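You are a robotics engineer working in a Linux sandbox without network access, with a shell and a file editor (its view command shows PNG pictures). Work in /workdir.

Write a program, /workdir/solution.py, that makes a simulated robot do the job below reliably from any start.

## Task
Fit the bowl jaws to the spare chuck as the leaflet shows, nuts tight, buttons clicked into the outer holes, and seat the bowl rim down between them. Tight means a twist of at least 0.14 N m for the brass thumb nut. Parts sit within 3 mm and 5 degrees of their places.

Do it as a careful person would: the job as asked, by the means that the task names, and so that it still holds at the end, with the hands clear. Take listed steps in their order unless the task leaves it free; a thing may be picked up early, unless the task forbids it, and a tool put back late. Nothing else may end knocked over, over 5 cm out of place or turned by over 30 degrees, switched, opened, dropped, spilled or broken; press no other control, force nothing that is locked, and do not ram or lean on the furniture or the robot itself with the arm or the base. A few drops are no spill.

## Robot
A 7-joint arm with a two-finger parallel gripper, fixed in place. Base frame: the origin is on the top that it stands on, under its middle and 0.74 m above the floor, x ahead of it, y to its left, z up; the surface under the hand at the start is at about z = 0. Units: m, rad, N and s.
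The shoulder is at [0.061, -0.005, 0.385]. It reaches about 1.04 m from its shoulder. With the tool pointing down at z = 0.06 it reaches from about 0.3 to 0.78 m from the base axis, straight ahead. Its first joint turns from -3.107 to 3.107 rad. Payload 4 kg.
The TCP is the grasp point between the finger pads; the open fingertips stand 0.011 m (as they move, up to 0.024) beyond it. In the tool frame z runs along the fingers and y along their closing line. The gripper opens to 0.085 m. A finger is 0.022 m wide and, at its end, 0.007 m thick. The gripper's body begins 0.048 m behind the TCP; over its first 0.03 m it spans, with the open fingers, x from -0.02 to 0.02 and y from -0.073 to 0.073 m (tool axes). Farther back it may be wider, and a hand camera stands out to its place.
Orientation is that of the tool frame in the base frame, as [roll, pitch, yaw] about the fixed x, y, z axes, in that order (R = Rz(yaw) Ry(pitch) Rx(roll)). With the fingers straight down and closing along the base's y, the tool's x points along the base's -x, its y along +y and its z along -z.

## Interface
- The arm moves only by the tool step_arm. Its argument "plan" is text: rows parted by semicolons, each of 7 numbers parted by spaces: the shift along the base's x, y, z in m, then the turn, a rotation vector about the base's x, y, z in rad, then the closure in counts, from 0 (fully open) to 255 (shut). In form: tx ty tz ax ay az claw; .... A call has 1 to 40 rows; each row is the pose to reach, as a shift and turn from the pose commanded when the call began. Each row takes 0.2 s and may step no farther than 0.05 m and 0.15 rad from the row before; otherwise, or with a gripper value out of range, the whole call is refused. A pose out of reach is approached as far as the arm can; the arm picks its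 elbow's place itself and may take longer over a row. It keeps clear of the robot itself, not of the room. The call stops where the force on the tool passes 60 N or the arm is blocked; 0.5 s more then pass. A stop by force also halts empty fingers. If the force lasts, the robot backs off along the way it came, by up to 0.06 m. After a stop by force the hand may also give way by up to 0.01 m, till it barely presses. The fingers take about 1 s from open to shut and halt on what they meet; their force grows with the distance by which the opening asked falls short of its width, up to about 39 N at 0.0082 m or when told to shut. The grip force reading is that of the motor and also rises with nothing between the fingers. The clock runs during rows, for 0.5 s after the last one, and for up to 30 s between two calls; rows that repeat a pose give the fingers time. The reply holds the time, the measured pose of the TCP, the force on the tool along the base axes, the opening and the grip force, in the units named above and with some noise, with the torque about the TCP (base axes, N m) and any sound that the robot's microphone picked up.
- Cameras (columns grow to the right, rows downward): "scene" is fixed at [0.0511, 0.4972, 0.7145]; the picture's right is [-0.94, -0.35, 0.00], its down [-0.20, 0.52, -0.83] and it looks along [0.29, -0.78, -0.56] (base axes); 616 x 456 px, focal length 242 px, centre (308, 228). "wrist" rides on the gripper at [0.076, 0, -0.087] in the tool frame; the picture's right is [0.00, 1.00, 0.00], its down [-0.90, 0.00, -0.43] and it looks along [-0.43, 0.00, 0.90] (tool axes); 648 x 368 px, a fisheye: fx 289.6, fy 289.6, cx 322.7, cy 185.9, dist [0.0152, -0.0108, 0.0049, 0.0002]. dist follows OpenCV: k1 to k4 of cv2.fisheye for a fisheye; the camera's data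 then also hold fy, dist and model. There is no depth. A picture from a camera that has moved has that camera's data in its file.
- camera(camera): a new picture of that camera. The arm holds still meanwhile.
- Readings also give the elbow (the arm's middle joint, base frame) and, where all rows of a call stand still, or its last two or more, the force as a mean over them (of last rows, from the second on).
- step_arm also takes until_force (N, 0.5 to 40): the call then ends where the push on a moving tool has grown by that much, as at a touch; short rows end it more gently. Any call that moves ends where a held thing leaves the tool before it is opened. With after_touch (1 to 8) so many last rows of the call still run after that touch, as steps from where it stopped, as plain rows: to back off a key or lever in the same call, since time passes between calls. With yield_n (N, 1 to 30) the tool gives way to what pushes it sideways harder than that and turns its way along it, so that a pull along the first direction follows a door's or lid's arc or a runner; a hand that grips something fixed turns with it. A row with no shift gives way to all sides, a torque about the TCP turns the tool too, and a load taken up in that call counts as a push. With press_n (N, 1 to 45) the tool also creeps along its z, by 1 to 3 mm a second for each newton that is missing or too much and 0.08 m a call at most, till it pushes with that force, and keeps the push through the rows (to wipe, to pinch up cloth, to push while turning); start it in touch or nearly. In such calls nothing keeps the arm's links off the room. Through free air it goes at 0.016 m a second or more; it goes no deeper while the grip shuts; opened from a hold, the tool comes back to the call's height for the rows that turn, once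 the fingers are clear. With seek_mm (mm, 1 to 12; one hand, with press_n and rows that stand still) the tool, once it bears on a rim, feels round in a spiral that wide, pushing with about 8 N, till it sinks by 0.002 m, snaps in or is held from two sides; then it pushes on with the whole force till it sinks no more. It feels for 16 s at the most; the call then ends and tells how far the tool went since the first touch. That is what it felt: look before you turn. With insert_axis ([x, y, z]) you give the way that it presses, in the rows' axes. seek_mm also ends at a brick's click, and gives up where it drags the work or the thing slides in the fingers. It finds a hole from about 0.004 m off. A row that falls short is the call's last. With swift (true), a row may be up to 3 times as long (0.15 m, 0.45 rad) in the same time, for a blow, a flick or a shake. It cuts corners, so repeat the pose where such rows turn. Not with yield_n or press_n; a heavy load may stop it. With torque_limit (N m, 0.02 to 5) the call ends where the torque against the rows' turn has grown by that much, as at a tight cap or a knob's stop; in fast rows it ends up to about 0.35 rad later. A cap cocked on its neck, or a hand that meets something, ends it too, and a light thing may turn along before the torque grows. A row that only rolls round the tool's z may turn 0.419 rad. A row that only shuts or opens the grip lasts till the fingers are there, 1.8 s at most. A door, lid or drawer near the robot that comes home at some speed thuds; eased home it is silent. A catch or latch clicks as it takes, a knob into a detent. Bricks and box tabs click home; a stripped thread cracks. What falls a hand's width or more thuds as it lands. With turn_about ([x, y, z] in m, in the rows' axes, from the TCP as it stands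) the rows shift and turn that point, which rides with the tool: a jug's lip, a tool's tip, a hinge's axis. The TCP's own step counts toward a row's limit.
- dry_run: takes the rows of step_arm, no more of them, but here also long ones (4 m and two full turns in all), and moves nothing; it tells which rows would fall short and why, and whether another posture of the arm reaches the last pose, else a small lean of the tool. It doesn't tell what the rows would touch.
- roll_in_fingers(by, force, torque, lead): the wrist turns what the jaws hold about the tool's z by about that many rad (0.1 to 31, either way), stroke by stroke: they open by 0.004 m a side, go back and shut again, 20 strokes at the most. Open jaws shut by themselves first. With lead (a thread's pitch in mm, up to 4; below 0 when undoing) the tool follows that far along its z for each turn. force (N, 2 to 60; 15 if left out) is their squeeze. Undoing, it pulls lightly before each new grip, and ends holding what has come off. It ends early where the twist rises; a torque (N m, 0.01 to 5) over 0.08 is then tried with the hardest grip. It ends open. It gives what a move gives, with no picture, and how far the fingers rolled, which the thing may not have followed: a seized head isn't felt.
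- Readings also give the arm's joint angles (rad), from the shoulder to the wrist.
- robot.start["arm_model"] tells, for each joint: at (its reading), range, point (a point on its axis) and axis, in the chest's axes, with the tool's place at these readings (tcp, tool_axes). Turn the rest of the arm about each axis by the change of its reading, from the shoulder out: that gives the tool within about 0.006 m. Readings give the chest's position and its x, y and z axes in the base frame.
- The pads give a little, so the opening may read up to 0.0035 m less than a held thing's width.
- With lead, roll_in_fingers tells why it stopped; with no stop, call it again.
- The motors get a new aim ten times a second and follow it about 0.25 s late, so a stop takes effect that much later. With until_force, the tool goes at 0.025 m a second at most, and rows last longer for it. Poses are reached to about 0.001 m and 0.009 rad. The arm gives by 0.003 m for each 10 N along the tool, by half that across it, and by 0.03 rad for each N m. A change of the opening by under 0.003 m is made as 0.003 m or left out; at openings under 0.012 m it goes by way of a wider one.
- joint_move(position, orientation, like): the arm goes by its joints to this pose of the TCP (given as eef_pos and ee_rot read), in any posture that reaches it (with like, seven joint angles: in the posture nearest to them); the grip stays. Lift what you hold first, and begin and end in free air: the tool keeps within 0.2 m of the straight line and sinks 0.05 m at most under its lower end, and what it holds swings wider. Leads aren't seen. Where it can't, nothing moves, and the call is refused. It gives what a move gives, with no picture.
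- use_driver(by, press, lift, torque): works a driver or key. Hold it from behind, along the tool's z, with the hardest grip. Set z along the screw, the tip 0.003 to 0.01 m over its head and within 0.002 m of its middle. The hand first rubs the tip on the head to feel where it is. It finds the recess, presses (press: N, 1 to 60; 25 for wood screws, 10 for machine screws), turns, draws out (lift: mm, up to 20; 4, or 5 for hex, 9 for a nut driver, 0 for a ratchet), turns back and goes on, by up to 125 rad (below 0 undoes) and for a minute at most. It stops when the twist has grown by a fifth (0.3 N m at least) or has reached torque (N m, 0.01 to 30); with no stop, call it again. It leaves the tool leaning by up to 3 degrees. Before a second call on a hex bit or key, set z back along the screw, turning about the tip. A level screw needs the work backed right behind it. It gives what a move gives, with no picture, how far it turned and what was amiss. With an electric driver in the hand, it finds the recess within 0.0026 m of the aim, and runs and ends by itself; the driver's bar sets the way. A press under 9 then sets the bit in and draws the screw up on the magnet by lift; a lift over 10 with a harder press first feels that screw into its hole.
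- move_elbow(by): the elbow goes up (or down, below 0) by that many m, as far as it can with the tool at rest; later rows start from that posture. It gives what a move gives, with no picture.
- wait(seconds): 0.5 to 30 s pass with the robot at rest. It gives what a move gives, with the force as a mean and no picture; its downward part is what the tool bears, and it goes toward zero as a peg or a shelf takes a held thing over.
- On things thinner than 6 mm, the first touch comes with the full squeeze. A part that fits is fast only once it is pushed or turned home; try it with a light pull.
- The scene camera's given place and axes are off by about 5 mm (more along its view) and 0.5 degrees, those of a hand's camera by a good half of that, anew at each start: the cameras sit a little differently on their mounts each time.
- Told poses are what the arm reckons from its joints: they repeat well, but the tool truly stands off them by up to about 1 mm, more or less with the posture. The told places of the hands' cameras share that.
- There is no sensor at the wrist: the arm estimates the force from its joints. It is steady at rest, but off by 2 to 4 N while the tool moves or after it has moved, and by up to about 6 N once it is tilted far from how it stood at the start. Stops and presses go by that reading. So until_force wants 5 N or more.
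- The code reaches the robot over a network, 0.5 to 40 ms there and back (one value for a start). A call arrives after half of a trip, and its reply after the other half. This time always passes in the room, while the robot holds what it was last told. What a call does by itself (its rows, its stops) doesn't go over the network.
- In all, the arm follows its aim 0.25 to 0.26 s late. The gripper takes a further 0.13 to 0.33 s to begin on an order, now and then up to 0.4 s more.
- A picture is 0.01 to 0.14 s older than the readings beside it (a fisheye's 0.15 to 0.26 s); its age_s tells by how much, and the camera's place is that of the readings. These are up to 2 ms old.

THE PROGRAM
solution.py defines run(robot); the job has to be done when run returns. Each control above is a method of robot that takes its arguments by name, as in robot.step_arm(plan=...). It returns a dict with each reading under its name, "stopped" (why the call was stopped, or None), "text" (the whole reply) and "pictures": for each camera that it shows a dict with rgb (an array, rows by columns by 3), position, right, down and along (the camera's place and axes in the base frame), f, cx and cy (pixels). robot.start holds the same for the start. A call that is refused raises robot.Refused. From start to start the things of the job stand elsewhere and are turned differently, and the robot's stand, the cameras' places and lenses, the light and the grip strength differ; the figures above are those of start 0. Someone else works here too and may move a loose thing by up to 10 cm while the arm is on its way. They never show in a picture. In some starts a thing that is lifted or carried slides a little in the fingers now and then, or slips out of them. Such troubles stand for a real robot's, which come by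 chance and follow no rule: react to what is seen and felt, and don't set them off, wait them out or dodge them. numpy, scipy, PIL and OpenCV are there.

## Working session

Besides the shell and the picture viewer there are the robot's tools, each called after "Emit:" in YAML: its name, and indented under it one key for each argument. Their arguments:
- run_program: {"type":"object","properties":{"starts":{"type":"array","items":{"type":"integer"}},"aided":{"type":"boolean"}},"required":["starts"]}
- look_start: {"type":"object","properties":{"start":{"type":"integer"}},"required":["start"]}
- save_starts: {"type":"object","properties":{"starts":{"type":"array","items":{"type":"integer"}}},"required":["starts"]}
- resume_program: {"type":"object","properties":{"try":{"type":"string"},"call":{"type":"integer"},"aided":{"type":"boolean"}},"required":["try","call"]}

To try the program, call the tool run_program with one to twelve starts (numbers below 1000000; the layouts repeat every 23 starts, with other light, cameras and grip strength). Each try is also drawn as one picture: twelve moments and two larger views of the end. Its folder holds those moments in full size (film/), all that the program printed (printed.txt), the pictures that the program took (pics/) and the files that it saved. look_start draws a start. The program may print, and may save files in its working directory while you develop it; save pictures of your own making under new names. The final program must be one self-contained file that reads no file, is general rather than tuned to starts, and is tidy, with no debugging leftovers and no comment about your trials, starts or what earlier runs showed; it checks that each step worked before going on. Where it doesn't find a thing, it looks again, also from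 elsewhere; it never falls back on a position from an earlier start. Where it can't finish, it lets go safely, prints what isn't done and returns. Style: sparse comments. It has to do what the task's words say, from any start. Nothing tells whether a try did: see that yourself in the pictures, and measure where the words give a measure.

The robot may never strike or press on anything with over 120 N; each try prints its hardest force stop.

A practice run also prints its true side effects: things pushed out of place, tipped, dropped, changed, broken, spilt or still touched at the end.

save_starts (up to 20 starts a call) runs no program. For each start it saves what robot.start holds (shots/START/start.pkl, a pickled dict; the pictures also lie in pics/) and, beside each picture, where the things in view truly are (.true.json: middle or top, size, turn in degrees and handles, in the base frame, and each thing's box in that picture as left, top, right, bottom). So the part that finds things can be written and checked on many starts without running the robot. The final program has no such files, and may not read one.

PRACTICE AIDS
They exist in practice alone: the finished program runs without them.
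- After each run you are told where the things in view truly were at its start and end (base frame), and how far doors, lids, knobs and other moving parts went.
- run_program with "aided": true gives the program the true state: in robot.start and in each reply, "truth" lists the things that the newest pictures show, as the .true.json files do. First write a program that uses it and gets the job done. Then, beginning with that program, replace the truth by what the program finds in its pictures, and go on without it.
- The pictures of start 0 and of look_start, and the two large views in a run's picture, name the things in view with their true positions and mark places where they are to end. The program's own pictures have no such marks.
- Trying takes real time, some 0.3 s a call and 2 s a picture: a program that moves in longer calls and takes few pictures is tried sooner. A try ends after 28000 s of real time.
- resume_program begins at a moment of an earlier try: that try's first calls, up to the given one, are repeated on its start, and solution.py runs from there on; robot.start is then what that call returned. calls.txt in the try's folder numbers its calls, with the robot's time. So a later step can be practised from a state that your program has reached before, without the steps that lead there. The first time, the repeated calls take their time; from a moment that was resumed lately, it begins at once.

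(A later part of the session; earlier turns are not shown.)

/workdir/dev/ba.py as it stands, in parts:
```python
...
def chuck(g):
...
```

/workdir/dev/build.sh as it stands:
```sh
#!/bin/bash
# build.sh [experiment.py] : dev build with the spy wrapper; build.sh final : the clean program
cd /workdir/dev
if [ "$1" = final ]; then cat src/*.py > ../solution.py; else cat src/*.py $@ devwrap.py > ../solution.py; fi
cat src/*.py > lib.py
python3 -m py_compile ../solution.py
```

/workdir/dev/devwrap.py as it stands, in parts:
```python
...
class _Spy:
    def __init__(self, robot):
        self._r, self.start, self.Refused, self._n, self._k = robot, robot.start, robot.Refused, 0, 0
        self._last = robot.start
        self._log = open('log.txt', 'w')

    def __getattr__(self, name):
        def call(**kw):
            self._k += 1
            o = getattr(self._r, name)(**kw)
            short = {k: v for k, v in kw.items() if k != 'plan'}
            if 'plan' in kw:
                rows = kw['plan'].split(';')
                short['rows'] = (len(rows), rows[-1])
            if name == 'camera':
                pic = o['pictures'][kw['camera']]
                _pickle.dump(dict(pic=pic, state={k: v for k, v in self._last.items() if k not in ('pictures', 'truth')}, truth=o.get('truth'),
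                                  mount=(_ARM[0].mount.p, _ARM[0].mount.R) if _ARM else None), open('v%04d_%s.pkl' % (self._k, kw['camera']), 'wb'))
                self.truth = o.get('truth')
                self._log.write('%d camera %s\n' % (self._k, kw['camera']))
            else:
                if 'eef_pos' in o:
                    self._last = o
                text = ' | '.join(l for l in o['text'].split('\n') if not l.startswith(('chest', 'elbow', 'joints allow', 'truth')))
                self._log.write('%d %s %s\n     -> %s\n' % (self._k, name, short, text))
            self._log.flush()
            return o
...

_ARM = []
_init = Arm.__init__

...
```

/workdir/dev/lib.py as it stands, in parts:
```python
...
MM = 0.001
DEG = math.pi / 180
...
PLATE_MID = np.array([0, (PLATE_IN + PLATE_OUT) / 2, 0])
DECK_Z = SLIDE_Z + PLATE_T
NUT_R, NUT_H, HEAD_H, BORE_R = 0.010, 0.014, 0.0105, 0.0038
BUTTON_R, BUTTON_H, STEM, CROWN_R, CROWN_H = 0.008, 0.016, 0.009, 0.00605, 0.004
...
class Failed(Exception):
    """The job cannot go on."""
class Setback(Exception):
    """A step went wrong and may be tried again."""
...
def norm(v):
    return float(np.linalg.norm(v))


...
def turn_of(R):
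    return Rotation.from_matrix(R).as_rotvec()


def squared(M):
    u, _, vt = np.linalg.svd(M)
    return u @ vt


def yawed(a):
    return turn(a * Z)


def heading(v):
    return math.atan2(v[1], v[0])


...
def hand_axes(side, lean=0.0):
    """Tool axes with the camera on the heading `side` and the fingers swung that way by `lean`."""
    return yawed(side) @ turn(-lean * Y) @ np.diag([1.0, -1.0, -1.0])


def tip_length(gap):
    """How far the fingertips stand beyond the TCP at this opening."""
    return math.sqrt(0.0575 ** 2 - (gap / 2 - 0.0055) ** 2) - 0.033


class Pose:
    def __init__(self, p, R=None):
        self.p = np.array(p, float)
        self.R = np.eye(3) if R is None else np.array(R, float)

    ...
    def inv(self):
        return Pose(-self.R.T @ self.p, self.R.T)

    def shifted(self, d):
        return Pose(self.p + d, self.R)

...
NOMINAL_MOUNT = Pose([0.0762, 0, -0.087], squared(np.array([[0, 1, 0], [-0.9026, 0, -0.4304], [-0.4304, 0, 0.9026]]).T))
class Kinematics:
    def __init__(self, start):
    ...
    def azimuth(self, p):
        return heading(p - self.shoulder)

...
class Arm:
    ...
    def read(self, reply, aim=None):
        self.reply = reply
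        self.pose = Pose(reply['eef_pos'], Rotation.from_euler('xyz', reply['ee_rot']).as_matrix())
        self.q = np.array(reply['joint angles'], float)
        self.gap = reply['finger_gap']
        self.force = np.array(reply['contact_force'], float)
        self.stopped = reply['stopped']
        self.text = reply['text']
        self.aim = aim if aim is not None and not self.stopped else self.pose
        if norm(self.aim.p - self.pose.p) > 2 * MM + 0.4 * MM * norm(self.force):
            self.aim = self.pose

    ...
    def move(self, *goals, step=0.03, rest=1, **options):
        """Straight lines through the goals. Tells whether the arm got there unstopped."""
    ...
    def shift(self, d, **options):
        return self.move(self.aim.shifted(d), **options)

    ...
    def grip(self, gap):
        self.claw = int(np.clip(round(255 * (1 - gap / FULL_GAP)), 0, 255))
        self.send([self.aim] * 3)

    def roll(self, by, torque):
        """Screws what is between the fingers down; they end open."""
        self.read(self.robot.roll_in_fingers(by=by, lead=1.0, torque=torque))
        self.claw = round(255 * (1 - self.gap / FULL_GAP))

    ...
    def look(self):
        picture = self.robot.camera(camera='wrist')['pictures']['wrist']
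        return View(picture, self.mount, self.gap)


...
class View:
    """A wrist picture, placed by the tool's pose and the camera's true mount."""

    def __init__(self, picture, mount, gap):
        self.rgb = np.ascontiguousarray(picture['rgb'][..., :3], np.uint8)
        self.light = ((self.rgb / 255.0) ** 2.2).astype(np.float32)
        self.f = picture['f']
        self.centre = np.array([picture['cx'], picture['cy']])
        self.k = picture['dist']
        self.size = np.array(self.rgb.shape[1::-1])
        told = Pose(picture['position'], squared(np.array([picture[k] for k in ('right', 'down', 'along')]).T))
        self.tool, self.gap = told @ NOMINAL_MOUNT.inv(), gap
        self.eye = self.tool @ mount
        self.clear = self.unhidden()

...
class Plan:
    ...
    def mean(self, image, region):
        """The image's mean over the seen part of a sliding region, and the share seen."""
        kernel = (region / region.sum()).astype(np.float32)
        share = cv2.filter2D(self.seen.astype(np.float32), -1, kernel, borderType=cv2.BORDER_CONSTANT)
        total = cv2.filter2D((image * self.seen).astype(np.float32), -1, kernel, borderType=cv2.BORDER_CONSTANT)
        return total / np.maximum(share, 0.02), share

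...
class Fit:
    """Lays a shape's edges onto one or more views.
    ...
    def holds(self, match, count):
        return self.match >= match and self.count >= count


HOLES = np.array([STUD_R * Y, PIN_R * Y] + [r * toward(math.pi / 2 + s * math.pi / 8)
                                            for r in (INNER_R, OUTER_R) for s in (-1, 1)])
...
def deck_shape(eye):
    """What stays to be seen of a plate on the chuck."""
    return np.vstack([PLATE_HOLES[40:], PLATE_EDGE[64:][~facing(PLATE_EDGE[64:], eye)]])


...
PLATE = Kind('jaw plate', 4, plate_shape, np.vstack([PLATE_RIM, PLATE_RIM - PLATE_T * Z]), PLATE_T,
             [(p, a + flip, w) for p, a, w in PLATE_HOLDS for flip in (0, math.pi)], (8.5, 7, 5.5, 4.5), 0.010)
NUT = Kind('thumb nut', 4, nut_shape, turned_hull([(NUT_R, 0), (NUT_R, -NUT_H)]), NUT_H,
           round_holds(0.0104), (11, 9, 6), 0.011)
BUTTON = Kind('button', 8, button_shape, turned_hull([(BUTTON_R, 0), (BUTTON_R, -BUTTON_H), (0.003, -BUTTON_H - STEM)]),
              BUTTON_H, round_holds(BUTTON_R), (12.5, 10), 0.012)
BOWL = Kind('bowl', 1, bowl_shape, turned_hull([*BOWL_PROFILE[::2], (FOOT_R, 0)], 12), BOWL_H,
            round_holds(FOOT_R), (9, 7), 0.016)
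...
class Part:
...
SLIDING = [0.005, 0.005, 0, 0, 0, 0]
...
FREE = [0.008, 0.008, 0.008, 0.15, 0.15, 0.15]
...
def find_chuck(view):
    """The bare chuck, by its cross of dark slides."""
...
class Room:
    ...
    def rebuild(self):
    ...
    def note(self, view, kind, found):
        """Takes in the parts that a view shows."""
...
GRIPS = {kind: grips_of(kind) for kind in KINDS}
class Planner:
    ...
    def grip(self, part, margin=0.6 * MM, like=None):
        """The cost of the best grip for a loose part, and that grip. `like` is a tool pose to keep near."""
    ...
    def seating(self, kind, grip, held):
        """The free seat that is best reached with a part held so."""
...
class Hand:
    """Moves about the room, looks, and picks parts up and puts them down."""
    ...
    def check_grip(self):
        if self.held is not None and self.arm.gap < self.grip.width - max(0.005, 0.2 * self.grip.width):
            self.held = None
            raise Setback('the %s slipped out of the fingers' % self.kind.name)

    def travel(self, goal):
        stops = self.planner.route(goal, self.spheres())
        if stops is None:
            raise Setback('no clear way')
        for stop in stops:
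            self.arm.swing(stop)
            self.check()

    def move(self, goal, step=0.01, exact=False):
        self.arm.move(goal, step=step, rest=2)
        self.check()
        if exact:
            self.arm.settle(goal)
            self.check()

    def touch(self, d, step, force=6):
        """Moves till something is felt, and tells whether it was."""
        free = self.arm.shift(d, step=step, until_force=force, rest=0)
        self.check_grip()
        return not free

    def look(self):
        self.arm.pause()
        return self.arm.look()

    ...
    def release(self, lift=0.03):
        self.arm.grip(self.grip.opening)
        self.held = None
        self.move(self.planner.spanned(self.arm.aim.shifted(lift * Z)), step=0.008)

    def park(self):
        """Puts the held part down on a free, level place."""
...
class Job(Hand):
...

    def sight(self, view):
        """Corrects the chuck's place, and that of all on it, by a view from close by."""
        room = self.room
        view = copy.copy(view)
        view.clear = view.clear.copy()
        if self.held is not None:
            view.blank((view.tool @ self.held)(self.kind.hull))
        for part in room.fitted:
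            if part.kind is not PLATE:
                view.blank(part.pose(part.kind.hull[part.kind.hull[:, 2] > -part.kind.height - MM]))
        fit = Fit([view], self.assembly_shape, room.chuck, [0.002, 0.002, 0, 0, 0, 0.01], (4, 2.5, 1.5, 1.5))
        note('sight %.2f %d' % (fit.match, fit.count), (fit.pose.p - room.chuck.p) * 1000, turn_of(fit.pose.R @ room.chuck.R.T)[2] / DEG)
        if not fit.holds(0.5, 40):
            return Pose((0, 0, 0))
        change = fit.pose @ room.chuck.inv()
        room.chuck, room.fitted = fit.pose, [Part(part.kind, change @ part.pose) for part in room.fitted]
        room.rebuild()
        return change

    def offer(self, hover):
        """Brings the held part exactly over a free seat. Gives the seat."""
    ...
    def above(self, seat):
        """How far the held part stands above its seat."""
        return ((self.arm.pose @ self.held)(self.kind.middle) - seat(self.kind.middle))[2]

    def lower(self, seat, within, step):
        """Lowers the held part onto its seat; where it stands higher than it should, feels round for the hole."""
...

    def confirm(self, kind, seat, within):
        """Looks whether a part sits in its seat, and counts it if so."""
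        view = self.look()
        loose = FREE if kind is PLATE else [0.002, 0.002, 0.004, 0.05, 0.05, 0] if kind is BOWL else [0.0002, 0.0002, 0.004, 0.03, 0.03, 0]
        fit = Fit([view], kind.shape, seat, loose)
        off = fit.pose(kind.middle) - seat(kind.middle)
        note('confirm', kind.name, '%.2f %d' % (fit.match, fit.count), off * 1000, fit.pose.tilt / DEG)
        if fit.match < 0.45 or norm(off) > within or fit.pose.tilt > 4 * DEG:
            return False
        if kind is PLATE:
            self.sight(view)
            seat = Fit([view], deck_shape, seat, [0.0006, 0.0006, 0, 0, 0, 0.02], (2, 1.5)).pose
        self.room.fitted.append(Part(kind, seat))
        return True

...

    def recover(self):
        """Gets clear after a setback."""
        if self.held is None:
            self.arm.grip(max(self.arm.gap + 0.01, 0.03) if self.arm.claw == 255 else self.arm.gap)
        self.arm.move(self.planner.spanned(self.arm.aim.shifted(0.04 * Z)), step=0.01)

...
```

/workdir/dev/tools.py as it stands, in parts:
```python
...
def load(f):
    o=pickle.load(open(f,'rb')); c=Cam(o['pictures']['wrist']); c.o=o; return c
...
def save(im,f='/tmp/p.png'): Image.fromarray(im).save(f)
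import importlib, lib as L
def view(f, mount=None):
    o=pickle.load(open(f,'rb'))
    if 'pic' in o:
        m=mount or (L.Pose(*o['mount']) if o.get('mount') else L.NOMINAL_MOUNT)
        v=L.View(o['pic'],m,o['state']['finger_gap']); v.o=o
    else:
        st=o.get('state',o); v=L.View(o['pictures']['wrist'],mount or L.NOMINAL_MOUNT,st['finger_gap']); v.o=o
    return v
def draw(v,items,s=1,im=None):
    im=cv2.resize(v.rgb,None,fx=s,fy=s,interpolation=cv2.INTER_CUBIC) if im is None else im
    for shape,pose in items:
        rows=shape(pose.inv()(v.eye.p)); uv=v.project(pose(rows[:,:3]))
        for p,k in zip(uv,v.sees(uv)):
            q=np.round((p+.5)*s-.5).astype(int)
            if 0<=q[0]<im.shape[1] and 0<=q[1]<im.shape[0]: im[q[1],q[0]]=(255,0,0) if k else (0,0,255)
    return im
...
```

View /tmp/p.png

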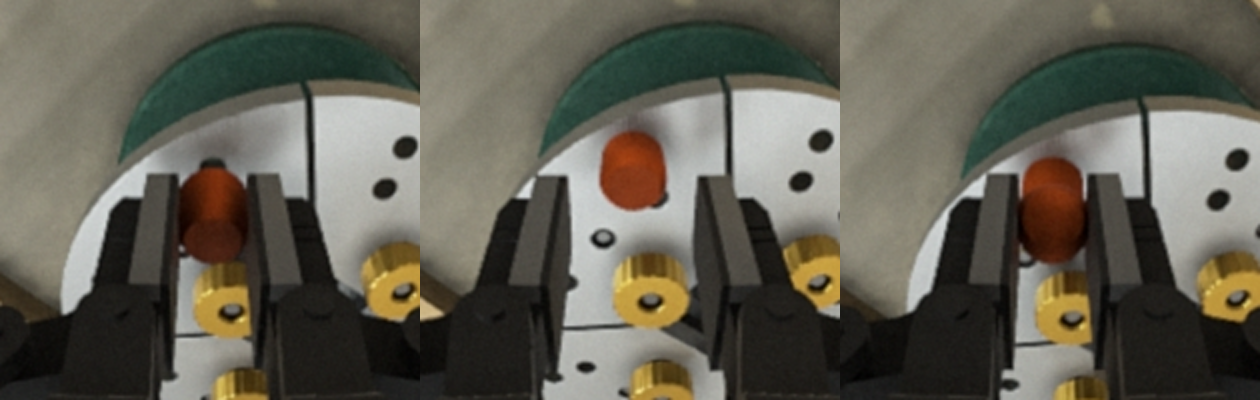

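```bash
cd /workdir/dev; cat > n5.py <<'E'
from tools import *
from lib import *
import glob
for r in ['../runs/021_start1','../runs/020_start5','../runs/020_start10']:
    D=[]
    for f in sorted(glob.glob(r+'/v*_wrist.pkl')):
        o=pickle.load(open(f,'rb')); pic=o['pic']; st=o['state']
        told=Pose(pic['position'],squared(np.array([pic[k] for k in ('right','down','along')]).T))
        T=Pose(st['eef_pos'],Rotation.from_euler('xyz',st['ee_rot']).as_matrix())
        m=T.inv()@told; v=told@NOMINAL_MOUNT.inv()
        D.append(np.r_[m.p*1000,turn_of(m.R@NOMINAL_MOUNT.R.T)*1000,(v.p-T.p)*1000,heading(T.R[:,0])])
    D=np.array(D); print(r,D.mean(0).round(2),D.std(0).round(2),sep='\n')
    print(D[::6].round(2))
print(pic['position'],pic['right'],pic['along'],[k for k in pic])
E
python3 n5.py
```

```text
../runs/021_start1
[ 76.48  -0.05 -87.01   0.91   0.32  -1.07   0.49   0.05   0.01  -0.33]
[0.29 0.24 0.17 1.3  1.37 0.56 0.18 0.16 0.18 1.29]
[[ 75.91   0.2  -86.78  -0.97  -1.55   0.09   0.42   0.27  -0.11  -3.14]
 [ 76.41   0.38 -87.1   -1.91   1.08  -0.34   0.52   0.4    0.02   1.74]
 [ 76.85   0.16 -87.04   2.17  -1.23  -0.86   0.38  -0.29   0.3   -0.58]
 [ 76.47  -0.21 -87.07   0.72   0.32  -1.36   0.34  -0.05   0.05  -0.67]
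 [ 76.54   0.31 -86.95  -0.42   3.22  -1.02   0.72   0.22  -0.29   0.89]
 [ 76.21  -0.3  -86.84   0.09  -1.83  -1.75   0.23   0.    -0.02  -2.25]
 [ 76.3   -0.03 -87.27  -1.18  -1.35  -2.38   0.17   0.19   0.37   2.46]
 [ 76.58   0.13 -86.95   2.13   1.21  -1.32   0.48  -0.04  -0.14  -0.01]
 [ 76.05  -0.31 -86.85  -0.09  -1.21  -1.45   0.31   0.04  -0.05  -2.35]
 [ 75.98   0.04 -87.2   -0.7   -1.14  -0.87   0.28   0.22   0.29  -2.95]
 [ 76.69  -0.13 -87.15   2.09   1.68  -1.12   0.66   0.14   0.02  -0.13]
 [ 76.56  -0.15 -87.05   2.75   0.08  -0.97   0.48  -0.03   0.07  -0.79]
 [ 76.22  -0.36 -87.15   1.11  -0.67  -1.86   0.31   0.06   0.2   -1.49]
 [ 76.88   0.03 -86.85   1.89   0.87  -0.17   0.75   0.13  -0.22   0.01]
 [ 76.27   0.15 -87.     1.55   2.07  -0.04   0.26  -0.02  -0.15  -0.01]]
../runs/020_start5
[ 76.33  -0.   -87.13  -0.03   0.05  -1.54  -0.13  -0.37   0.12   0.  ]
[0.35 0.34 0.16 0.77 0.74 0.71 0.21 0.19 0.15 1.83]
[[ 76.57  -0.48 -87.25  -0.47  -0.23  -2.74  -0.35  -0.23   0.27   3.14]
 [ 76.03  -0.02 -87.05   0.08   0.56  -0.89   0.08  -0.1    0.01   1.97]
 [ 76.78  -0.17 -87.23  -1.82  -0.98  -2.24  -0.32  -0.4    0.3   -1.94]
 [ 75.94  -0.32 -87.35   0.58   0.88  -1.47  -0.09  -0.3    0.29   2.24]
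 [ 76.42   0.55 -87.1    0.21  -0.26  -1.6   -0.13  -0.67   0.12  -0.49]
 [ 76.54  -0.08 -86.85   0.    -0.72  -1.07  -0.2   -0.2   -0.1   -2.35]
 [ 76.11  -0.42 -87.05   0.05   0.57  -1.15  -0.32  -0.12   0.     1.82]]
../runs/020_start10
[ 76.3    0.03 -87.17   0.23   0.24   0.46   0.28   0.38   0.16   0.13]
[0.4  0.35 0.15 0.49 0.65 0.61 0.16 0.16 0.14 1.83]
[[ 76.     0.29 -87.1    0.34   0.67   0.45   0.14   0.23   0.05   3.14]
 [ 76.57   0.45 -86.9    0.08  -0.22   0.34   0.33   0.43  -0.08   1.78]
 [ 75.89  -0.3  -87.15  -0.31   0.14   0.93   0.38   0.25   0.14  -1.71]
 [ 76.23   0.5  -87.21  -0.18   1.61   1.1    0.14   0.44   0.08   2.46]
 [ 76.53  -0.42 -87.15  -0.11  -0.92   0.34   0.33   0.38   0.22  -0.19]
 [ 75.68   0.13 -87.3    0.49   1.34  -0.69   0.14   0.4    0.2   -2.24]
 [ 76.29   0.48 -87.3    0.3    0.92   0.41   0.34   0.31   0.23   1.92]]
[0.3485 0.1482 0.1592] [0.1895 0.9819 0.0029] [ 0.4227 -0.079  -0.9028] ['position', 'right', 'down', 'along', 'f', 'cx', 'cy', 'fy', 'dist', 'model', 'age_s', 'rgb']
```

```bash
cd /workdir/dev; cat > n6.py <<'E'
from tools import *
from lib import *
import glob
for r in sorted(glob.glob('../runs/020_*')):
  for mode in (0,1):
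    def V(i,mount):
        v=view(r+'/v%04d_wrist.pkl'%i,mount)
        if mode:
            st=v.o['state']; v.tool=Pose(st['eef_pos'],Rotation.from_euler('xyz',st['ee_rot']).as_matrix()); v.eye=v.tool@mount
        return v
    ids=sorted(int(f[-14:-10]) for f in glob.glob(r+'/v*_wrist.pkl'))
    log=open(r+'/log.txt').read().split('\n'); n=0
    for l in log:
        if l[:1].isdigit(): n=int(l.split()[0])
        if l.startswith('## cal'): break
    cal=[i for i in ids if i<=n][-5:]
    vs=[V(i,NOMINAL_MOUNT) for i in cal]
    ch=find_chuck(vs[0])
    fit=Fit(vs,chuck_shape,ch,[0.01,0.01,0,0,0,0.1],(10,8,6,4,2.5,1.5,1.5),mount=NOMINAL_MOUNT)
    out=[]
    for name,p,ids in pickle.load(open(r+'/sets.pkl','rb')):
        sh=nut_shape if name=='thumb nut' else button_shape
        e=np.array([Fit([V(i,fit.mount)],sh,Pose(p),SLIDING,(3,2,1.5,1.5)).pose.p[:2] for i in ids])*1000
        out.append(np.sqrt(e.var(0).sum()))
    print(r[-8:],mode,round(fit.match,3),np.round(out,2))
E
python3 n6.py
```

```text
_start10 0 0.954 [0.25 0.22 0.25]
_start10 1 0.954 [0.22 0.27 0.27]
_start16 0 0.938 [0.25 0.17 0.17]
_start16 1 0.94 [0.28 0.28 0.23]
_start19 0 0.927 [0.35 0.27 0.21]
_start19 1 0.932 [0.3  0.27 0.36]
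0_start3 0 0.937 [0.23 0.31 0.19]
0_start3 1 0.935 [0.26 0.39 0.19]
0_start5 0 0.942 [0.21 0.28 0.27]
0_start5 1 0.92 [0.23 0.23 0.27]
```

```bash
cd /workdir/dev; python3 - <<'E'
def sub(f,a,b):
    s=open(f).read(); assert s.count(a)==1,(f,a); open(f,'w').write(s.replace(a,b))
sub('src/c_view.py',"def __init__(self, picture, mount, gap):","def __init__(self, picture, tool, mount, gap):")
sub('src/c_view.py',"""        told = Pose(picture['position'], squared(np.array([picture[k] for k in ('right', 'down', 'along')]).T))
        self.tool, self.gap = told @ NOMINAL_MOUNT.inv(), gap
        self.eye = self.tool @ mount
""","""        self.tool, self.eye, self.gap = tool, tool @ mount, gap
""")
sub('src/b_arm.py',"View(picture, self.mount, self.gap)","View(picture, self.pose, self.mount, self.gap)")
sub('tools.py',"v=L.View(o['pic'],m,o['state']['finger_gap'])","v=L.View(o['pic'],tool(o['state']),m,o['state']['finger_gap'])")
sub('tools.py',"v=L.View(o['pictures']['wrist'],mount or","v=L.View(o['pictures']['wrist'],tool(st),mount or")
sub('tools.py',"def view(f,","def tool(st): return L.Pose(st['eef_pos'],L.Rotation.from_euler('xyz',st['ee_rot']).as_matrix())\ndef view(f,")
E
grep -n 'View(' *.py | grep -v '^lib' | cut -c1-140; ./build.sh; cat > n7.py <<'E'
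from tools import *
from lib import *
r='../runs/021_start1'
v=view(r+'/v0428_wrist.pkl')
pl=Pose([0.5003,-0.028,DECK_Z],yawed(-39*DEG))
f=Fit([v],deck_shape,pl,[0.003,0.003,0,0,0,0.02]); print(f.match,f.count,f.pose.p)
seat=Pose(f.pose(HOLES[4]+BUTTON_H*Z)); print(seat.p)
g=Fit([v],button_shape,seat,[0.0002, 0.0002, 0.004, 0.03, 0.03, 0]); print(g.match,g.count,(g.pose.p-seat.p)*1000)
g2=Fit([v],button_shape,seat,[0,0, 0.004, 0,0, 0]); print(g2.match,g2.count,(g2.pose.p-seat.p)*1000)
im=draw(v,[(deck_shape,f.pose),(button_shape,seat)],5)
save(im[650:1400,1200:2100])
E
python3 n7.py
```

```text
tools.py:35:        v=L.View(o['pic'],tool(o['state']),m,o['state']['finger_gap']); v.o=o
tools.py:37:        st=o.get('state',o); v=L.View(o['pictures']['wrist'],tool(st),mount or L.NOMINAL_MOUNT,st['finger_gap']); v.o=o
0.3181818181818182 44 [ 0.499  -0.0277  0.09  ]
[0.5563 0.0029 0.106 ]
0.7432432432432432 74 [ 0.0519 -0.0572 -1.6204]
0.7432432432432432 74 [ 0.      0.     -1.6898]
```

View /tmp/p.png

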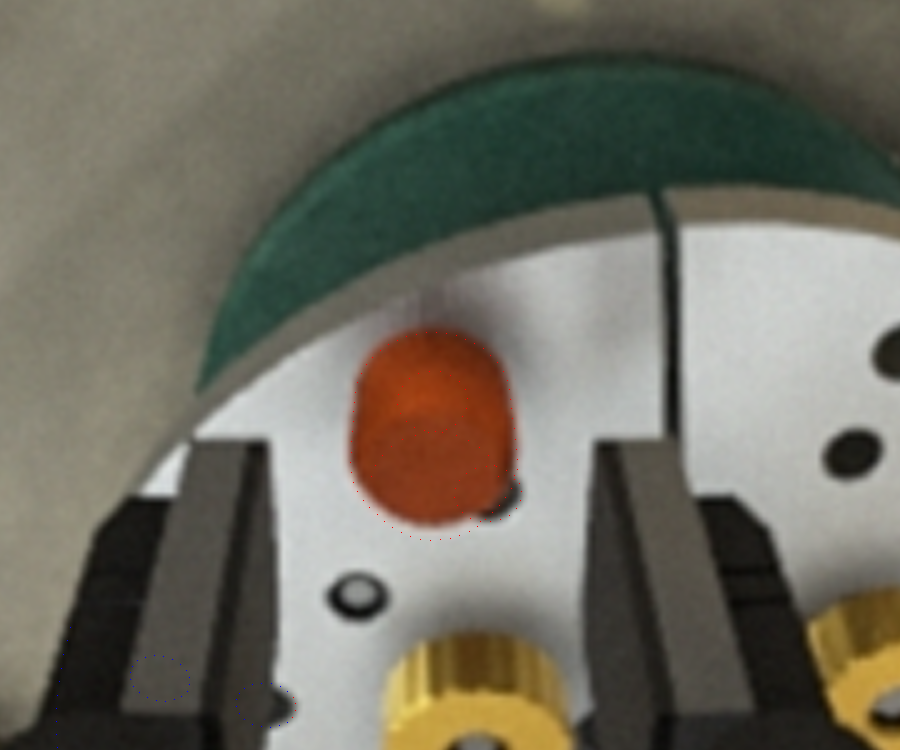

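```bash
cd /workdir/dev; python3 - <<'E'
def sub(f,a,b):
    s=open(f).read(); assert s.count(a)==1,(f,a); open(f,'w').write(s.replace(a,b))
sub('devwrap.py',"if _ARM else None),","if _ARM else None, world=_world()),")
sub('devwrap.py',"_ARM = []\n","""def _world():
    if not _JOB:
        return None
    j = _JOB[0]; r = j.room; P = lambda p: None if p is None else (p.p, p.R)
    return dict(chuck=P(r.chuck), leaflet=P(r.leaflet), boards={k: P(v) for k, v in r.boards.items()}, pegs=r.pegs,
                loose=[(p.kind.name, P(p.pose)) for p in r.loose], fitted=[(p.kind.name, P(p.pose)) for p in r.fitted],
                held=P(j.held), kind=j.kind and j.kind.name, grip=j.grip and GRIPS[j.kind].index(j.grip))


_JOB = []
_jinit = Hand.__init__


def _jinit2(self, robot):
    _jinit(self, robot)
    _JOB[:] = [self]


Hand.__init__ = _jinit2
_ARM = []
""")
open('tools.py','a').write('''
def job_at(v,start):
    class R: pass
    R.start=start; j=L.Job(R); w=v.o['world']; P=lambda p: None if p is None else L.Pose(*p); K={k.name:k for k in L.KINDS}
    j.arm.read(v.o['state']); j.arm.mount=L.Pose(*v.o['mount']); r=j.room
    r.chuck,r.leaflet,r.pegs=P(w['chuck']),P(w['leaflet']),w['pegs']; r.boards={k:P(b) for k,b in w['boards'].items()}
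    r.loose=[L.Part(K[n],P(p)) for n,p in w['loose']]; r.fitted=[L.Part(K[n],P(p)) for n,p in w['fitted']]; r.rebuild()
    j.held=P(w['held']); j.kind=K.get(w['kind']); j.grip=None if w['grip'] is None else L.GRIPS[j.kind][w['grip']]
    return j
L.note=lambda *a: print(*[x.round(3) if isinstance(x,np.ndarray) else x for x in a])
def at(run,n):
    import glob
    r=glob.glob('/workdir/runs/%s*'%run)[0]; v=view(r+'/v%04d_wrist.pkl'%n)
    return v,job_at(v,pickle.load(open(r+'/start.pkl','rb')))
''')
sub('devwrap.py',"        self._log = open('log.txt', 'w')\n","        self._log = open('log.txt', 'w')\n        _pickle.dump({k: v for k, v in robot.start.items() if k != 'pictures'}, open('start.pkl', 'wb'))\n")
E
cat > n7.py <<'E'
from tools import *
from lib import *
r='../runs/021_start1'
for i in (428,400,403,449):
    v=view(r+'/v%04d_wrist.pkl'%i)
    ch=Pose([0.5003,-0.028,DECK_Z],yawed(-39*DEG))
    def sh(eye):
        rows=[]
        for k in range(4):
            p=Pose((0,0,0),yawed(k*math.pi/2)); own=deck_shape(p.inv()(eye)); rows.append(np.c_[p(own[:, :3]), own[:, 3:6] @ p.R.T, own[:, 6:9] @ p.R.T, own[:, 9]])
        return np.vstack(rows)
    f=Fit([v],sh,ch,[0.003,0.003,0,0,0,0.02]); print(i,f.match,f.count,f.pose.p,heading(f.pose.R[:,0])/DEG)
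    seat=Pose(f.pose(HOLES[4]+BUTTON_H*Z)); print(seat.p)
    g2=Fit([v],button_shape,seat,[0,0, 0.004, 0,0, 0]); print(g2.match,g2.count,(g2.pose.p-seat.p)*1000)
    g2=Fit([v],button_shape,seat,[0.001,0.001, 0.004, 0.2,0.2, 0]); print(g2.match,g2.count,(g2.pose.p-seat.p)*1000,turn_of(g2.pose.R)/DEG)
E
python3 n7.py
```

```text
428 0.5846994535519126 183 [ 0.4996 -0.0284  0.09  ] -38.69425444858426
[0.5566 0.0029 0.106 ]
0.8108108108108109 74 [ 0.      0.     -1.1495]
0.8243243243243243 74 [1.941  0.1572 0.8979] [-0.6944  4.203  -0.009 ]
400 0.8010204081632653 196 [ 0.4995 -0.0283  0.09  ] -38.57657042391244
[0.5564 0.0031 0.106 ]
0.0547945205479452 73 [0.     0.     1.3437]
0.15714285714285714 70 [-0.227  -0.745   0.1088] [-16.4106  -0.6212   0.4288]
403 0.6394557823129252 147 [ 0.4995 -0.0287  0.09  ] -38.33702951981729
[0.5563 0.0029 0.106 ]
0.3448275862068966 58 [ 0.      0.     -3.2807]
0.5 60 [ 0.5133  1.0818 -5.0108] [-2.0472  6.4025  0.1934]
449 0.6923076923076923 195 [ 0.4997 -0.0283  0.09  ] -38.6713437706214
[0.5567 0.003  0.106 ]
0.7567567567567568 74 [ 0.      0.     -1.5377]
0.9459459459459459 74 [ 1.9468  0.0183 -0.0802] [-0.1071  5.5917 -0.0617]
```

```bash
cd /workdir/dev; python3 - <<'E'
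import pickle
for i in (403,428,449,454,468):
    o=pickle.load(open('../runs/021_start1/v%04d_wrist.pkl'%i,'rb'))
    for t in o['truth']:
        if t['centre'][2]>0.09 and 'button' in t['name']: print(i,t)
E
ls ../runs/021_start1 | grep -v pkl; tail -5 ../runs/021_start1/calls.txt | cut -c1-200; grep -n '"tilt"' -r ../runs/021_start1/*.json | head -3
```

```text
403 {'name': 'rubber button', 'centre': [0.558, 0.003, 0.108], 'size': [0.016, 0.016, 0.025], 'yaw': -164.0, 'tilt': 0, 'foot_top_z': [0.095, 0.12]}
428 {'name': 'rubber button', 'centre': [0.558, 0.003, 0.095], 'size': [0.016, 0.016, 0.025], 'yaw': -165.0, 'tilt': 7, 'foot_top_z': [0.081, 0.108]}
449 {'name': 'rubber button', 'centre': [0.558, 0.003, 0.095], 'size': [0.016, 0.016, 0.025], 'yaw': -165.0, 'tilt': 7, 'foot_top_z': [0.081, 0.108]}
449 {'name': 'rubber button', 'centre': [0.556, 0.003, 0.13], 'size': [0.016, 0.016, 0.025], 'yaw': 137.0, 'tilt': 0, 'foot_top_z': [0.117, 0.142]}
454 {'name': 'rubber button', 'centre': [0.556, 0.003, 0.094], 'size': [0.016, 0.016, 0.025], 'yaw': -164.0, 'tilt': 4, 'foot_top_z': [0.08, 0.107]}
454 {'name': 'rubber button', 'centre': [0.561, 0.003, 0.116], 'size': [0.016, 0.016, 0.025], 'yaw': 135.0, 'tilt': 43, 'foot_top_z': [0.1, 0.133]}
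468 {'name': 'rubber button', 'centre': [0.557, 0.003, 0.093], 'size': [0.016, 0.016, 0.025], 'yaw': -163.0, 'tilt': 1, 'foot_top_z': [0.081, 0.106]}
468 {'name': 'rubber button', 'centre': [0.558, 0.003, 0.115], 'size': [0.016, 0.016, 0.025], 'yaw': 125.0, 'tilt': 60, 'foot_top_z': [0.099, 0.13]}
calls.txt
film
film.png
log.txt
pics
printed.txt
solution.py
467 1543.5 s wait
468 1543.5 s camera
469 1545.2 s step_arm
470 1547.0 s step_arm
471 1548.8 s step_armgrep: ../runs/021_start1/*.json: No such file or directory
```

```bash
cd /workdir/dev; grep -A1 -E '^[0-9]+ roll' ../runs/021_start1/log.txt | grep -v '^--' | sed -E 's/joint angles[^|]*\|//g; s/grip_force[^|]*//' | cut -c1-330 | sed -n 3,16p;  python3 - <<'E'
import pickle,glob
last={}
for f in sorted(glob.glob('../runs/021_start1/v*_wrist.pkl')):
    n=int(f[-14:-10])
    if not 180<n<382: continue
    o=pickle.load(open(f,'rb'))
    for t in o['truth']:
        k=tuple(round(c,2) for c in t['centre'][:2])
        if 0.09<t['centre'][2]<0.106 and 'nut' in t['name'] and last.get(k)!=(t['yaw'],t['centre'][2]): print(n,t['centre'],t['yaw'],t['tilt']); last[k]=(t['yaw'],t['centre'][2])
E
grep -h -A1 -E '^[0-9]+ roll' ../runs/0{0,1}*/log.txt | grep -v '^--' | sed -E 's/joint angles[^|]*\|//g; s/grip_force[^|]*//; s/time_s.*moment/moment/' | cut -c1-220 | head -40
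```

```text
199 roll_in_fingers {'by': 31, 'lead': 1.0, 'torque': 0.2}
     -> time_s: 435.2 | eef_pos: [0.52, -0.0025, 0.1184] | ee_rot: [3.136, 0.0, 2.599] | contact_force: [-0.3, 0.2, 1.3] | mean force: [-0.3, 0.11, 1.18] | moment: [-0.08, 0.11, 0.06] | finger_gap: 0.0316 | |  fingers rolled: 16.232 | strokes: 6
207 roll_in_fingers {'by': 31, 'lead': 1.0, 'torque': 0.2}
     -> time_s: 496.8 | eef_pos: [0.5203, -0.0023, 0.119] | ee_rot: [3.138, 0.0, -1.485] | contact_force: [1.1, 0.2, 0.7] | mean force: [1.11, 0.15, 0.64] | moment: [-0.02, 0.04, -0.18] | finger_gap: 0.0316 | |  fingers rolled: 5.358 | strokes: 4 | stopped: the twist at the wrist rose to the torque asked for
209 roll_in_fingers {'by': 2, 'lead': 1.0, 'torque': 0.3}
     -> time_s: 507.3 | eef_pos: [0.5203, -0.0025, 0.1201] | ee_rot: [3.14, -0.003, 2.801] | contact_force: [0.1, -1.0, 0.4] | mean force: [0.11, -1.05, 0.39] | moment: [0.16, 0.08, 0.03] | finger_gap: 0.0316 | |  fingers rolled: 2.007 | strokes: 2
246 roll_in_fingers {'by': 31, 'lead': 1.0, 'torque': 0.2}
     -> time_s: 659.9 | eef_pos: [0.4735, -0.0078, 0.1173] | ee_rot: [3.134, 0.002, 2.412] | contact_force: [0.5, 1.6, 0.0] | mean force: [0.56, 1.61, 0.07] | moment: [-0.1, 0.33, 0.02] | finger_gap: 0.0316 | |  fingers rolled: 16.406 | strokes: 6
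254 roll_in_fingers {'by': 31, 'lead': 1.0, 'torque': 0.2}
     -> time_s: 754.3 | eef_pos: [0.4726, -0.0073, 0.118] | ee_rot: [3.129, 0.005, 2.419] | contact_force: [0.3, -0.5, 1.3] | mean force: [0.25, -0.38, 1.37] | moment: [0.08, 0.17, 0.24] | finger_gap: 0.0316 | |  fingers rolled: 16.406 | strokes: 6
262 roll_in_fingers {'by': 31, 'lead': 1.0, 'torque': 0.2}
     -> time_s: 814.9 | eef_pos: [0.4737, -0.0077, 0.1199] | ee_rot: [-3.138, -0.002, -0.855] | contact_force: [0.1, -0.5, 0.0] | mean force: [0.0, -0.46, 0.08] | moment: [0.32, 0.18, 0.13] | finger_gap: 0.0316 | |  fingers rolled: 4.957 | strokes: 4 | stopped: the twist at the wrist rose to the torque asked for
266 roll_in_fingers {'by': 2, 'lead': 1.0, 'torque': 0.3}
     -> time_s: 835.5 | eef_pos: [0.474, -0.0076, 0.1198] | ee_rot: [3.141, 0.004, -2.948] | contact_force: [-0.3, 0.0, 0.6] | mean force: [-0.1, -0.15, 0.62] | moment: [0.06, -0.02, 0.01] | finger_gap: 0.0316 | |  fingers rolled: 2.007 | strokes: 3
189 [0.52, -0.003, 0.103] 30.0 0
197 [0.52, -0.003, 0.1] -179.0 0
205 [0.52, -0.003, 0.098] -28.0 0
212 [0.52, -0.003, 0.097] 23.0 0
244 [0.474, -0.008, 0.103] -89.0 0
252 [0.474, -0.008, 0.1] 52.0 0
260 [0.474, -0.008, 0.098] -171.0 0
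269 [0.474, -0.008, 0.097] -98.0 0
300 [0.479, -0.054, 0.103] -90.0 0
308 [0.479, -0.054, 0.1] 64.0 0
316 [0.479, -0.054, 0.098] -154.0 0
323 [0.479, -0.054, 0.097] -98.0 0
354 [0.525, -0.049, 0.103] -179.0 0
362 [0.525, -0.049, 0.1] -24.0 0
362 [0.479, -0.054, 0.097] -97.0 0
370 [0.525, -0.049, 0.098] 128.0 0
379 [0.525, -0.049, 0.097] 174.0 0
379 [0.474, -0.008, 0.097] -97.0 0
21 roll_in_fingers {'by': 31, 'lead': 1.0, 'torque': 0.2}
     -> moment: [0.03, 0.14, -0.05] | finger_gap: 0.0317 | |  fingers rolled: 16.232 | strokes: 6
23 roll_in_fingers {'by': 31, 'lead': 1.0, 'torque': 0.2}
     -> moment: [-0.15, 0.1, -0.01] | finger_gap: 0.0317 | |  fingers rolled: 15.708 | strokes: 6
25 roll_in_fingers {'by': 31, 'lead': 1.0, 'torque': 0.2}
     -> moment: [0.11, 0.19, -0.06] | finger_gap: 0.0317 | |  fingers rolled: 5.603 | strokes: 4 | stopped: the twist at the wrist rose to the torque asked for
39 roll_in_fingers {'by': 3, 'lead': 1.0, 'torque': 0.3}
     -> moment: [0.48, 0.01, 0.03] | finger_gap: 0.0317 | |  fingers rolled: 1.012 | strokes: 4 | stopped: the twist at the wrist rose to the torque asked for
41 roll_in_fingers {'by': 3, 'lead': 1.0, 'torque': 0.5}
     -> moment: [0.04, 0.12, 0.01] | finger_gap: 0.0317 | |  fingers rolled: 3.002 | strokes: 3
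43 roll_in_fingers {'by': 3, 'lead': 1.0, 'torque': 1.0}
     -> moment: [-0.1, 0.28, 0.13] | finger_gap: 0.0317 | |  fingers rolled: 3.002 | strokes: 2
348 roll_in_fingers {'by': 31, 'lead': 1.0, 'torque': 0.2}
     -> moment: [-0.03, 0.08, 0.03] | finger_gap: 0.0316 | |  fingers rolled: 16.232 | strokes: 6
360 roll_in_fingers {'by': 31, 'lead': 1.0, 'torque': 0.2}
     -> moment: [0.15, 0.16, 0.19] | finger_gap: 0.0316 | |  fingers rolled: 16.232 | strokes: 6
372 roll_in_fingers {'by': 31, 'lead': 1.0, 'torque': 0.2}
     -> moment: [0.17, 0.29, 0.12] | finger_gap: 0.0316 | |  fingers rolled: 5.236 | strokes: 4 | stopped: the twist at the wrist rose to the torque asked for
378 roll_in_fingers {'by': 2, 'lead': 1.0, 'torque': 0.3}
     -> moment: [-0.04, 0.18, -0.01] | finger_gap: 0.0308 | |  fingers rolled: 2.007 | strokes: 2
```

```bash
cd /workdir/runs; ls -l --time-style=full-iso 021_start1 | awk '{print $7,$9}' | sort | sed -n '2,4p;30p;$p'; for r in 020_*; do ls -l --time-style=full-iso $r | awk '{print $6,$7,$9}' | sort | sed -n '2p;$p'; done; ls -ld --time-style=full-iso 01[5-9]* 02*; du -sh .; df -h . | tail -1
```

```text
00:00:00.000000000 calls.txt
00:00:00.000000000 film.png
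00:01:16.109841178 v0252_wrist.pkl
00:21:07.955336929 v0428_wrist.pkl
23:59:44.955266952 v0244_wrist.pkl
1970-01-01 00:00:00.000000000 calls.txt
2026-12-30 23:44:18.965945283 film
1970-01-01 00:00:00.000000000 calls.txt
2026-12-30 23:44:44.793946227 film
1970-01-01 00:00:00.000000000 calls.txt
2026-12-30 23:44:18.113945251 film
1970-01-01 00:00:00.000000000 calls.txt
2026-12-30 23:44:15.381945152 film
1970-01-01 00:00:00.000000000 calls.txt
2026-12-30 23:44:13.065945067 film
drwxr-xr-x 4 agent agent 4096 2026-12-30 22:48:41.501823301 +0000 015_start0
drwxr-xr-x 4 agent agent 4096 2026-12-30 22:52:16.001831141 +0000 016_start23
drwxr-xr-x 4 agent agent 4096 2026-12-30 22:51:56.089830413 +0000 016_start24
drwxr-xr-x 4 agent agent 4096 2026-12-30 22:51:53.805830330 +0000 016_start25
drwxr-xr-x 4 agent agent 4096 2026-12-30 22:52:37.933831942 +0000 016_start26
drwxr-xr-x 4 agent agent 4096 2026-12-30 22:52:03.545830685 +0000 016_start27
drwxr-xr-x 4 agent agent 4096 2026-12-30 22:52:32.681831750 +0000 016_start28
drwxr-xr-x 4 agent agent 4096 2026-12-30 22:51:42.577829919 +0000 016_start29
drwxr-xr-x 4 agent agent 4096 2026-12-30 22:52:15.293831115 +0000 016_start30
drwxr-xr-x 4 agent agent 4096 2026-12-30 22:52:31.845831720 +0000 016_start31
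drwxr-xr-x 4 agent agent 4096 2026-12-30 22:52:34.713831825 +0000 016_start32
drwxr-xr-x 4 agent agent 4096 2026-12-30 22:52:25.089831473 +0000 016_start33
drwxr-xr-x 4 agent agent 4096 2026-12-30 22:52:19.489831268 +0000 016_start34
drwxr-xr-x 4 agent agent 4096 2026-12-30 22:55:45.273838789 +0000 017_start35
drwxr-xr-x 4 agent agent 4096 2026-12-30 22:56:27.145840320 +0000 017_start36
drwxr-xr-x 4 agent agent 4096 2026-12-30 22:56:22.301840143 +0000 017_start37
drwxr-xr-x 4 agent agent 4096 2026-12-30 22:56:00.469839345 +0000 017_start38
drwxr-xr-x 4 agent agent 4096 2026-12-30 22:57:01.233841566 +0000 017_start39
drwxr-xr-x 4 agent agent 4096 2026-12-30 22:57:03.373841644 +0000 017_start40
drwxr-xr-x 4 agent agent 4096 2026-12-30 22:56:45.741841000 +0000 017_start41
drwxr-xr-x 4 agent agent 4096 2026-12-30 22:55:53.537839092 +0000 017_start42
drwxr-xr-x 4 agent agent 4096 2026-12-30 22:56:08.341839633 +0000 017_start43
drwxr-xr-x 4 agent agent 4096 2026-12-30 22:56:25.617840264 +0000 017_start44
drwxr-xr-x 4 agent agent 4096 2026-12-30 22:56:37.045840682 +0000 017_start45
drwxr-xr-x 4 agent agent 4096 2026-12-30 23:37:10.633929627 +0000 018_start1
drwxr-xr-x 4 agent agent 4096 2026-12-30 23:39:44.977935269 +0000 019_start1
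drwxr-xr-x 4 agent agent 4096 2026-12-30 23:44:19.009945284 +0000 020_start10
drwxr-xr-x 4 agent agent 4096 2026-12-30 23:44:44.809946227 +0000 020_start16
drwxr-xr-x 4 agent agent 4096 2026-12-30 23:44:18.153945253 +0000 020_start19
drwxr-xr-x 4 agent agent 4096 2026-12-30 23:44:15.397945152 +0000 020_start3
drwxr-xr-x 4 agent agent 4096 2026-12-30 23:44:13.093945068 +0000 020_start5
drwxr-xr-x 4 agent agent 4096 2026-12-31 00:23:03.042030226 +0000 021_start1
1.1G	.
/dev/vda        252G  2.5G   79G   4% /
```

```bash
cd /workdir/dev; python3 - <<'E'
def sub(f,a,b):
    s=open(f).read(); assert s.count(a)==1,(f,a); open(f,'w').write(s.replace(a,b))
sub('src/b_arm.py',"2 * MM + 0.4 * MM * norm(self.force)","2 * MM + 0.8 * MM * norm(self.force)")
s=open('src/h_job.py').read()
s=s.replace("room.chuck, [0.002, 0.002, 0, 0, 0, 0.01], (4, 2.5, 1.5, 1.5))","room.chuck, [0.002, 0.002, 0, 0, 0, 0], (4, 2.5, 1.5, 1.5))")
s=s.replace("(fit.pose.p - room.chuck.p) * 1000, turn_of(fit.pose.R @ room.chuck.R.T)[2] / DEG)","(fit.pose.p - room.chuck.p)[:2] * 1000)")
s=s.replace("def sight(self, view):","def sight(self, view, *others):")
s=s.replace("for part in room.fitted:\n            if part.kind is not PLATE:","for part in room.fitted + list(others):\n            if part.kind is not PLATE:")
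a=s.index("    def confirm(self")
b=s.index("    def recover(self")
s=s[:a]+'''    def inspect(self, kind, seat, heights=(0,)):
        """Looks at a round part in its seat. Gives the seat, and the part's height over it and tilt, or None."""
        view = self.look()
        seat = self.sight(view, Part(kind, seat)) @ seat
        foot = kind.height * Z

        def shape(eye):
            return kind.shape(eye - foot) + np.r_[foot, np.zeros(7)]

        side, tilt = {NUT: (0.0001, 0), BUTTON: (0.0001, 0.1), BOWL: (0.002, 0.03)}[kind]
        fits = [Fit([view], shape, Pose(seat.p - foot + h * Z), [side, side, 0.004, tilt, tilt, 0]) for h in heights]
        fit = max(fits, key=lambda f: f.match)
        off = fit.pose(foot) - seat.p
        note('inspect', kind.name, '%.2f %d' % (fit.match, fit.count), off * 1000, fit.pose.tilt / DEG)
        return seat, (off[2], fit.pose.tilt) if fit.holds(0.5, 40) else None

    def seat_plate(self):
        if not self.grip.square or self.planner.seating(PLATE, self.grip, self.held) is None:
            return self.park()
        seat = self.offer(0.027)
        self.lower(seat, 2 * MM, 0.002)
        self.release()
        view = self.look()
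        fit = Fit([view], plate_shape, seat, FREE)
        note('confirm %.2f %d' % (fit.match, fit.count), (fit.pose(PLATE_MID) - seat(PLATE_MID)) * 1000, fit.pose.tilt / DEG)
        if fit.match < 0.5 or norm(fit.pose(PLATE_MID) - seat(PLATE_MID)) > 2.5 * MM or fit.pose.tilt > 4 * DEG:
            raise Setback('a jaw plate is not flat on its slide')
        seat = self.sight(view) @ seat
        self.room.fitted.append(Part(PLATE, Fit([view], deck_shape, seat, [0.0006, 0.0006, 0, 0, 0, 0.02], (2, 1.5)).pose))

    def fit_nut(self):
        seat = self.offer(0.017)
        self.lower(seat, 8.5 * MM, 0.0012)
        self.release(0.02)
        self.tighten(seat)

    def tighten(self, seat):
        arm, tight = self.arm, False
        upright = hand_axes(arm.kin.azimuth(seat.p))
        for _ in range(8):
            self.travel(Pose(seat.p + (tip_length(2 * NUT_R) + 0.017) * Z, upright))
            seat, seen = self.inspect(NUT, seat, (0, 0.003, 0.006))
            if seen is None or seen[0] > 9 * MM:
                raise Setback('a thumb nut is not on its stud')
            if tight and seen[0] < 1.5 * MM:
                return self.room.fitted.append(Part(NUT, seat))
            place = seat.p + (tip_length(2 * NUT_R) - 0.008) * Z
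            self.move(Pose(place, upright), step=0.005, exact=True)
            arm.roll(31, 0.17)
            tight = 'twist' in (arm.stopped or '')
            note('roll', tight, arm.reply.get('fingers rolled'))
            if tight:
                self.move(Pose(place, arm.pose.R), exact=True)
                arm.roll(2, 0.3)
                note('roll', 'twist' in (arm.stopped or ''), arm.reply.get('fingers rolled'))
            self.move(arm.aim.shifted(0.025 * Z), step=0.008)
        raise Failed('a thumb nut does not come tight')

    def push(self, rest, force, floor):
        """Pushes straight down till a click, a force or a height, and eases off. Tells whether it clicked."""
        arm, since_click = self.arm, 0
        for _ in range(40):
            load = arm.force - rest
            since_click += since_click > 0 or 'snap' in arm.text
            if since_click > 2 or load[2] > force or arm.pose.p[2] < floor:
                break
            arm.shift(0.15 * MM * load * [1, 1, 0] - 1.5 * MM * Z, rest=2)
            self.check_grip()
        note('pushed', (arm.pose.p[2] - floor) * 1000, since_click, load)
        arm.move(Pose(arm.pose.p, arm.aim.R), step=0.004)
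        return since_click > 0

    def click_button(self):
        arm = self.arm
        seat = self.offer(0.014)
        rest = arm.force
        self.lower(seat, 8.2 * MM, 0.001)
        clicked = self.push(rest, 30, arm.pose.p[2] - self.above(seat) - 2.5 * MM)
        self.release(0.02)
        for attempt in range(4):
            seat, seen = self.inspect(BUTTON, seat, (0, 0.003, 0.006))
            if seen is None:
                raise Setback('a button is not in its hole')
            if (clicked or attempt > 0) and seen[0] < 1.5 * MM and seen[1] < 2.5 * DEG:
                return self.room.fitted.append(Part(BUTTON, seat))
            over = Pose(seat.p + tip_length(0) * Z, hand_axes(heading(arm.pose.R[:, 0])))
            self.move(over.shifted((seen[0] + 0.006) * Z))
            arm.grip(0)
            self.move(over.shifted((seen[0] + 0.004) * Z), exact=True)
            rest = arm.force
            self.touch(-0.008 * Z, 0.001)
            clicked |= self.push(rest, 25 if clicked else 50, over.p[2] - 3 * MM)
            self.move(over.shifted(0.012 * Z), step=0.005)
            arm.grip(0.03)
        raise Failed('a button does not go home')

    def seat_bowl(self):
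        seat = self.offer(0.024)
        self.lower(seat, 2.5 * MM, 0.0015)
        self.release(0.05)
        seat, seen = self.inspect(BOWL, seat)
        if seen is None or seen[0] > 3 * MM or seen[1] > 3 * DEG:
            raise Setback('the bowl is not seated')
        self.room.fitted.append(Part(BOWL, seat))

'''+s[b:]
open('src/h_job.py','w').write(s)
E
./build.sh; cat > n8.py <<'E'
from tools import *
from lib import *
import glob
r='../runs/021_start1'
st=pickle.load(open('../shots/24/start.pkl','rb'))
class R: start=st
j=Job(R)
j.room.chuck=Pose([0.4996,-0.0284,0],yawed(-38.7*DEG)); j.room.rebuild()
j.room.fitted=[Part(PLATE,j.room.seat(k)) for k in range(4)]
for i,kind,k in [(189,NUT,0),(197,NUT,0),(205,NUT,0),(212,NUT,0),(244,NUT,1),(252,NUT,1),(260,NUT,1),(269,NUT,1),(300,NUT,2),(323,NUT,2),(354,NUT,3),(379,NUT,3),(428,BUTTON,0),(449,BUTTON,0)]:
    v=view(r+'/v%04d_wrist.pkl'%i); j.look=lambda: v
    seat=Pose(j.room.seat(k)(HOLES[0]+NUT_H*Z)) if kind is NUT else Pose(j.room.seat(0)(HOLES[4]+BUTTON_H*Z))
    print(i,end=' '); j.inspect(kind,seat,(0,.003,.006))
E
python3 n8.py
```

```text
Traceback (most recent call last):
  File "/workdir/dev/n8.py", line 5, in <module>
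    st=pickle.load(open('../shots/24/start.pkl','rb'))
                   ~~~~^^^^^^^^^^^^^^^^^^^^^^^^^^^^^^
FileNotFoundError: [Errno 2] No such file or directory: '../shots/24/start.pkl'
```

```bash
cd /workdir/dev; ls ../shots | head -30 | tr '\n' ' '; s=$(ls ../shots | head -1); sed -i "s#shots/24#shots/$s#" n8.py; python3 n8.py
```

```text
0 1 10 11 12 13 14 15 16 17 18 19 2 20 21 22 23 28 3 4 46 5 500 6 7 8 9 189 sight 0.79 297 [0.011 0.064]
inspect thumb nut 0.75 83 [-0.005  0.095  6.97 ] 0.0
197 sight 0.86 294 [-0.046  0.116]
inspect thumb nut 0.77 83 [-0.01   0.128  4.563] 0.0
205 sight 0.94 296 [ 0.249 -0.083]
inspect thumb nut 0.77 83 [-0.004  0.107  1.846] 0.0
212 sight 0.98 400 [0.185 0.052]
inspect thumb nut 0.59 83 [-0.026 -0.083 -0.343] 0.0
244 sight 0.96 453 [-0.247  0.084]
inspect thumb nut 0.81 83 [ 0.003 -0.009  7.069] 0.0
252 sight 0.98 455 [ 0.09  -0.122]
inspect thumb nut 0.76 83 [0.005 0.033 4.509] 0.0
260 sight 0.96 453 [-0.118 -0.092]
inspect thumb nut 0.75 83 [0.004 0.048 2.024] 0.0
269 sight 0.82 293 [0.527 0.114]
inspect thumb nut 0.59 83 [-0.007  0.007 -0.553] 0.0
300 sight 0.95 433 [-0.53   0.031]
inspect thumb nut 0.84 83 [ 0.008 -0.022  7.039] 0.0
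323 sight 0.87 310 [0.558 0.089]
inspect thumb nut 0.47 83 [-0.016 -0.047 -0.722] 0.0
354 sight 0.91 294 [-0.578  0.136]
inspect thumb nut 0.76 83 [-0.008 -0.041  6.873] 0.0
379 sight 0.94 281 [0.438 0.193]
inspect thumb nut 0.80 83 [-0.117 -0.016  0.286] 0.0
428 sight 0.68 146 [-0.491 -0.581]
inspect button 0.81 74 [ 0.893  0.171 -0.47 ] 3.1562562279355575
449 sight 0.78 157 [0.089 0.068]
inspect button 0.95 74 [ 1.67   0.027 -0.671] 5.87142734379761
```

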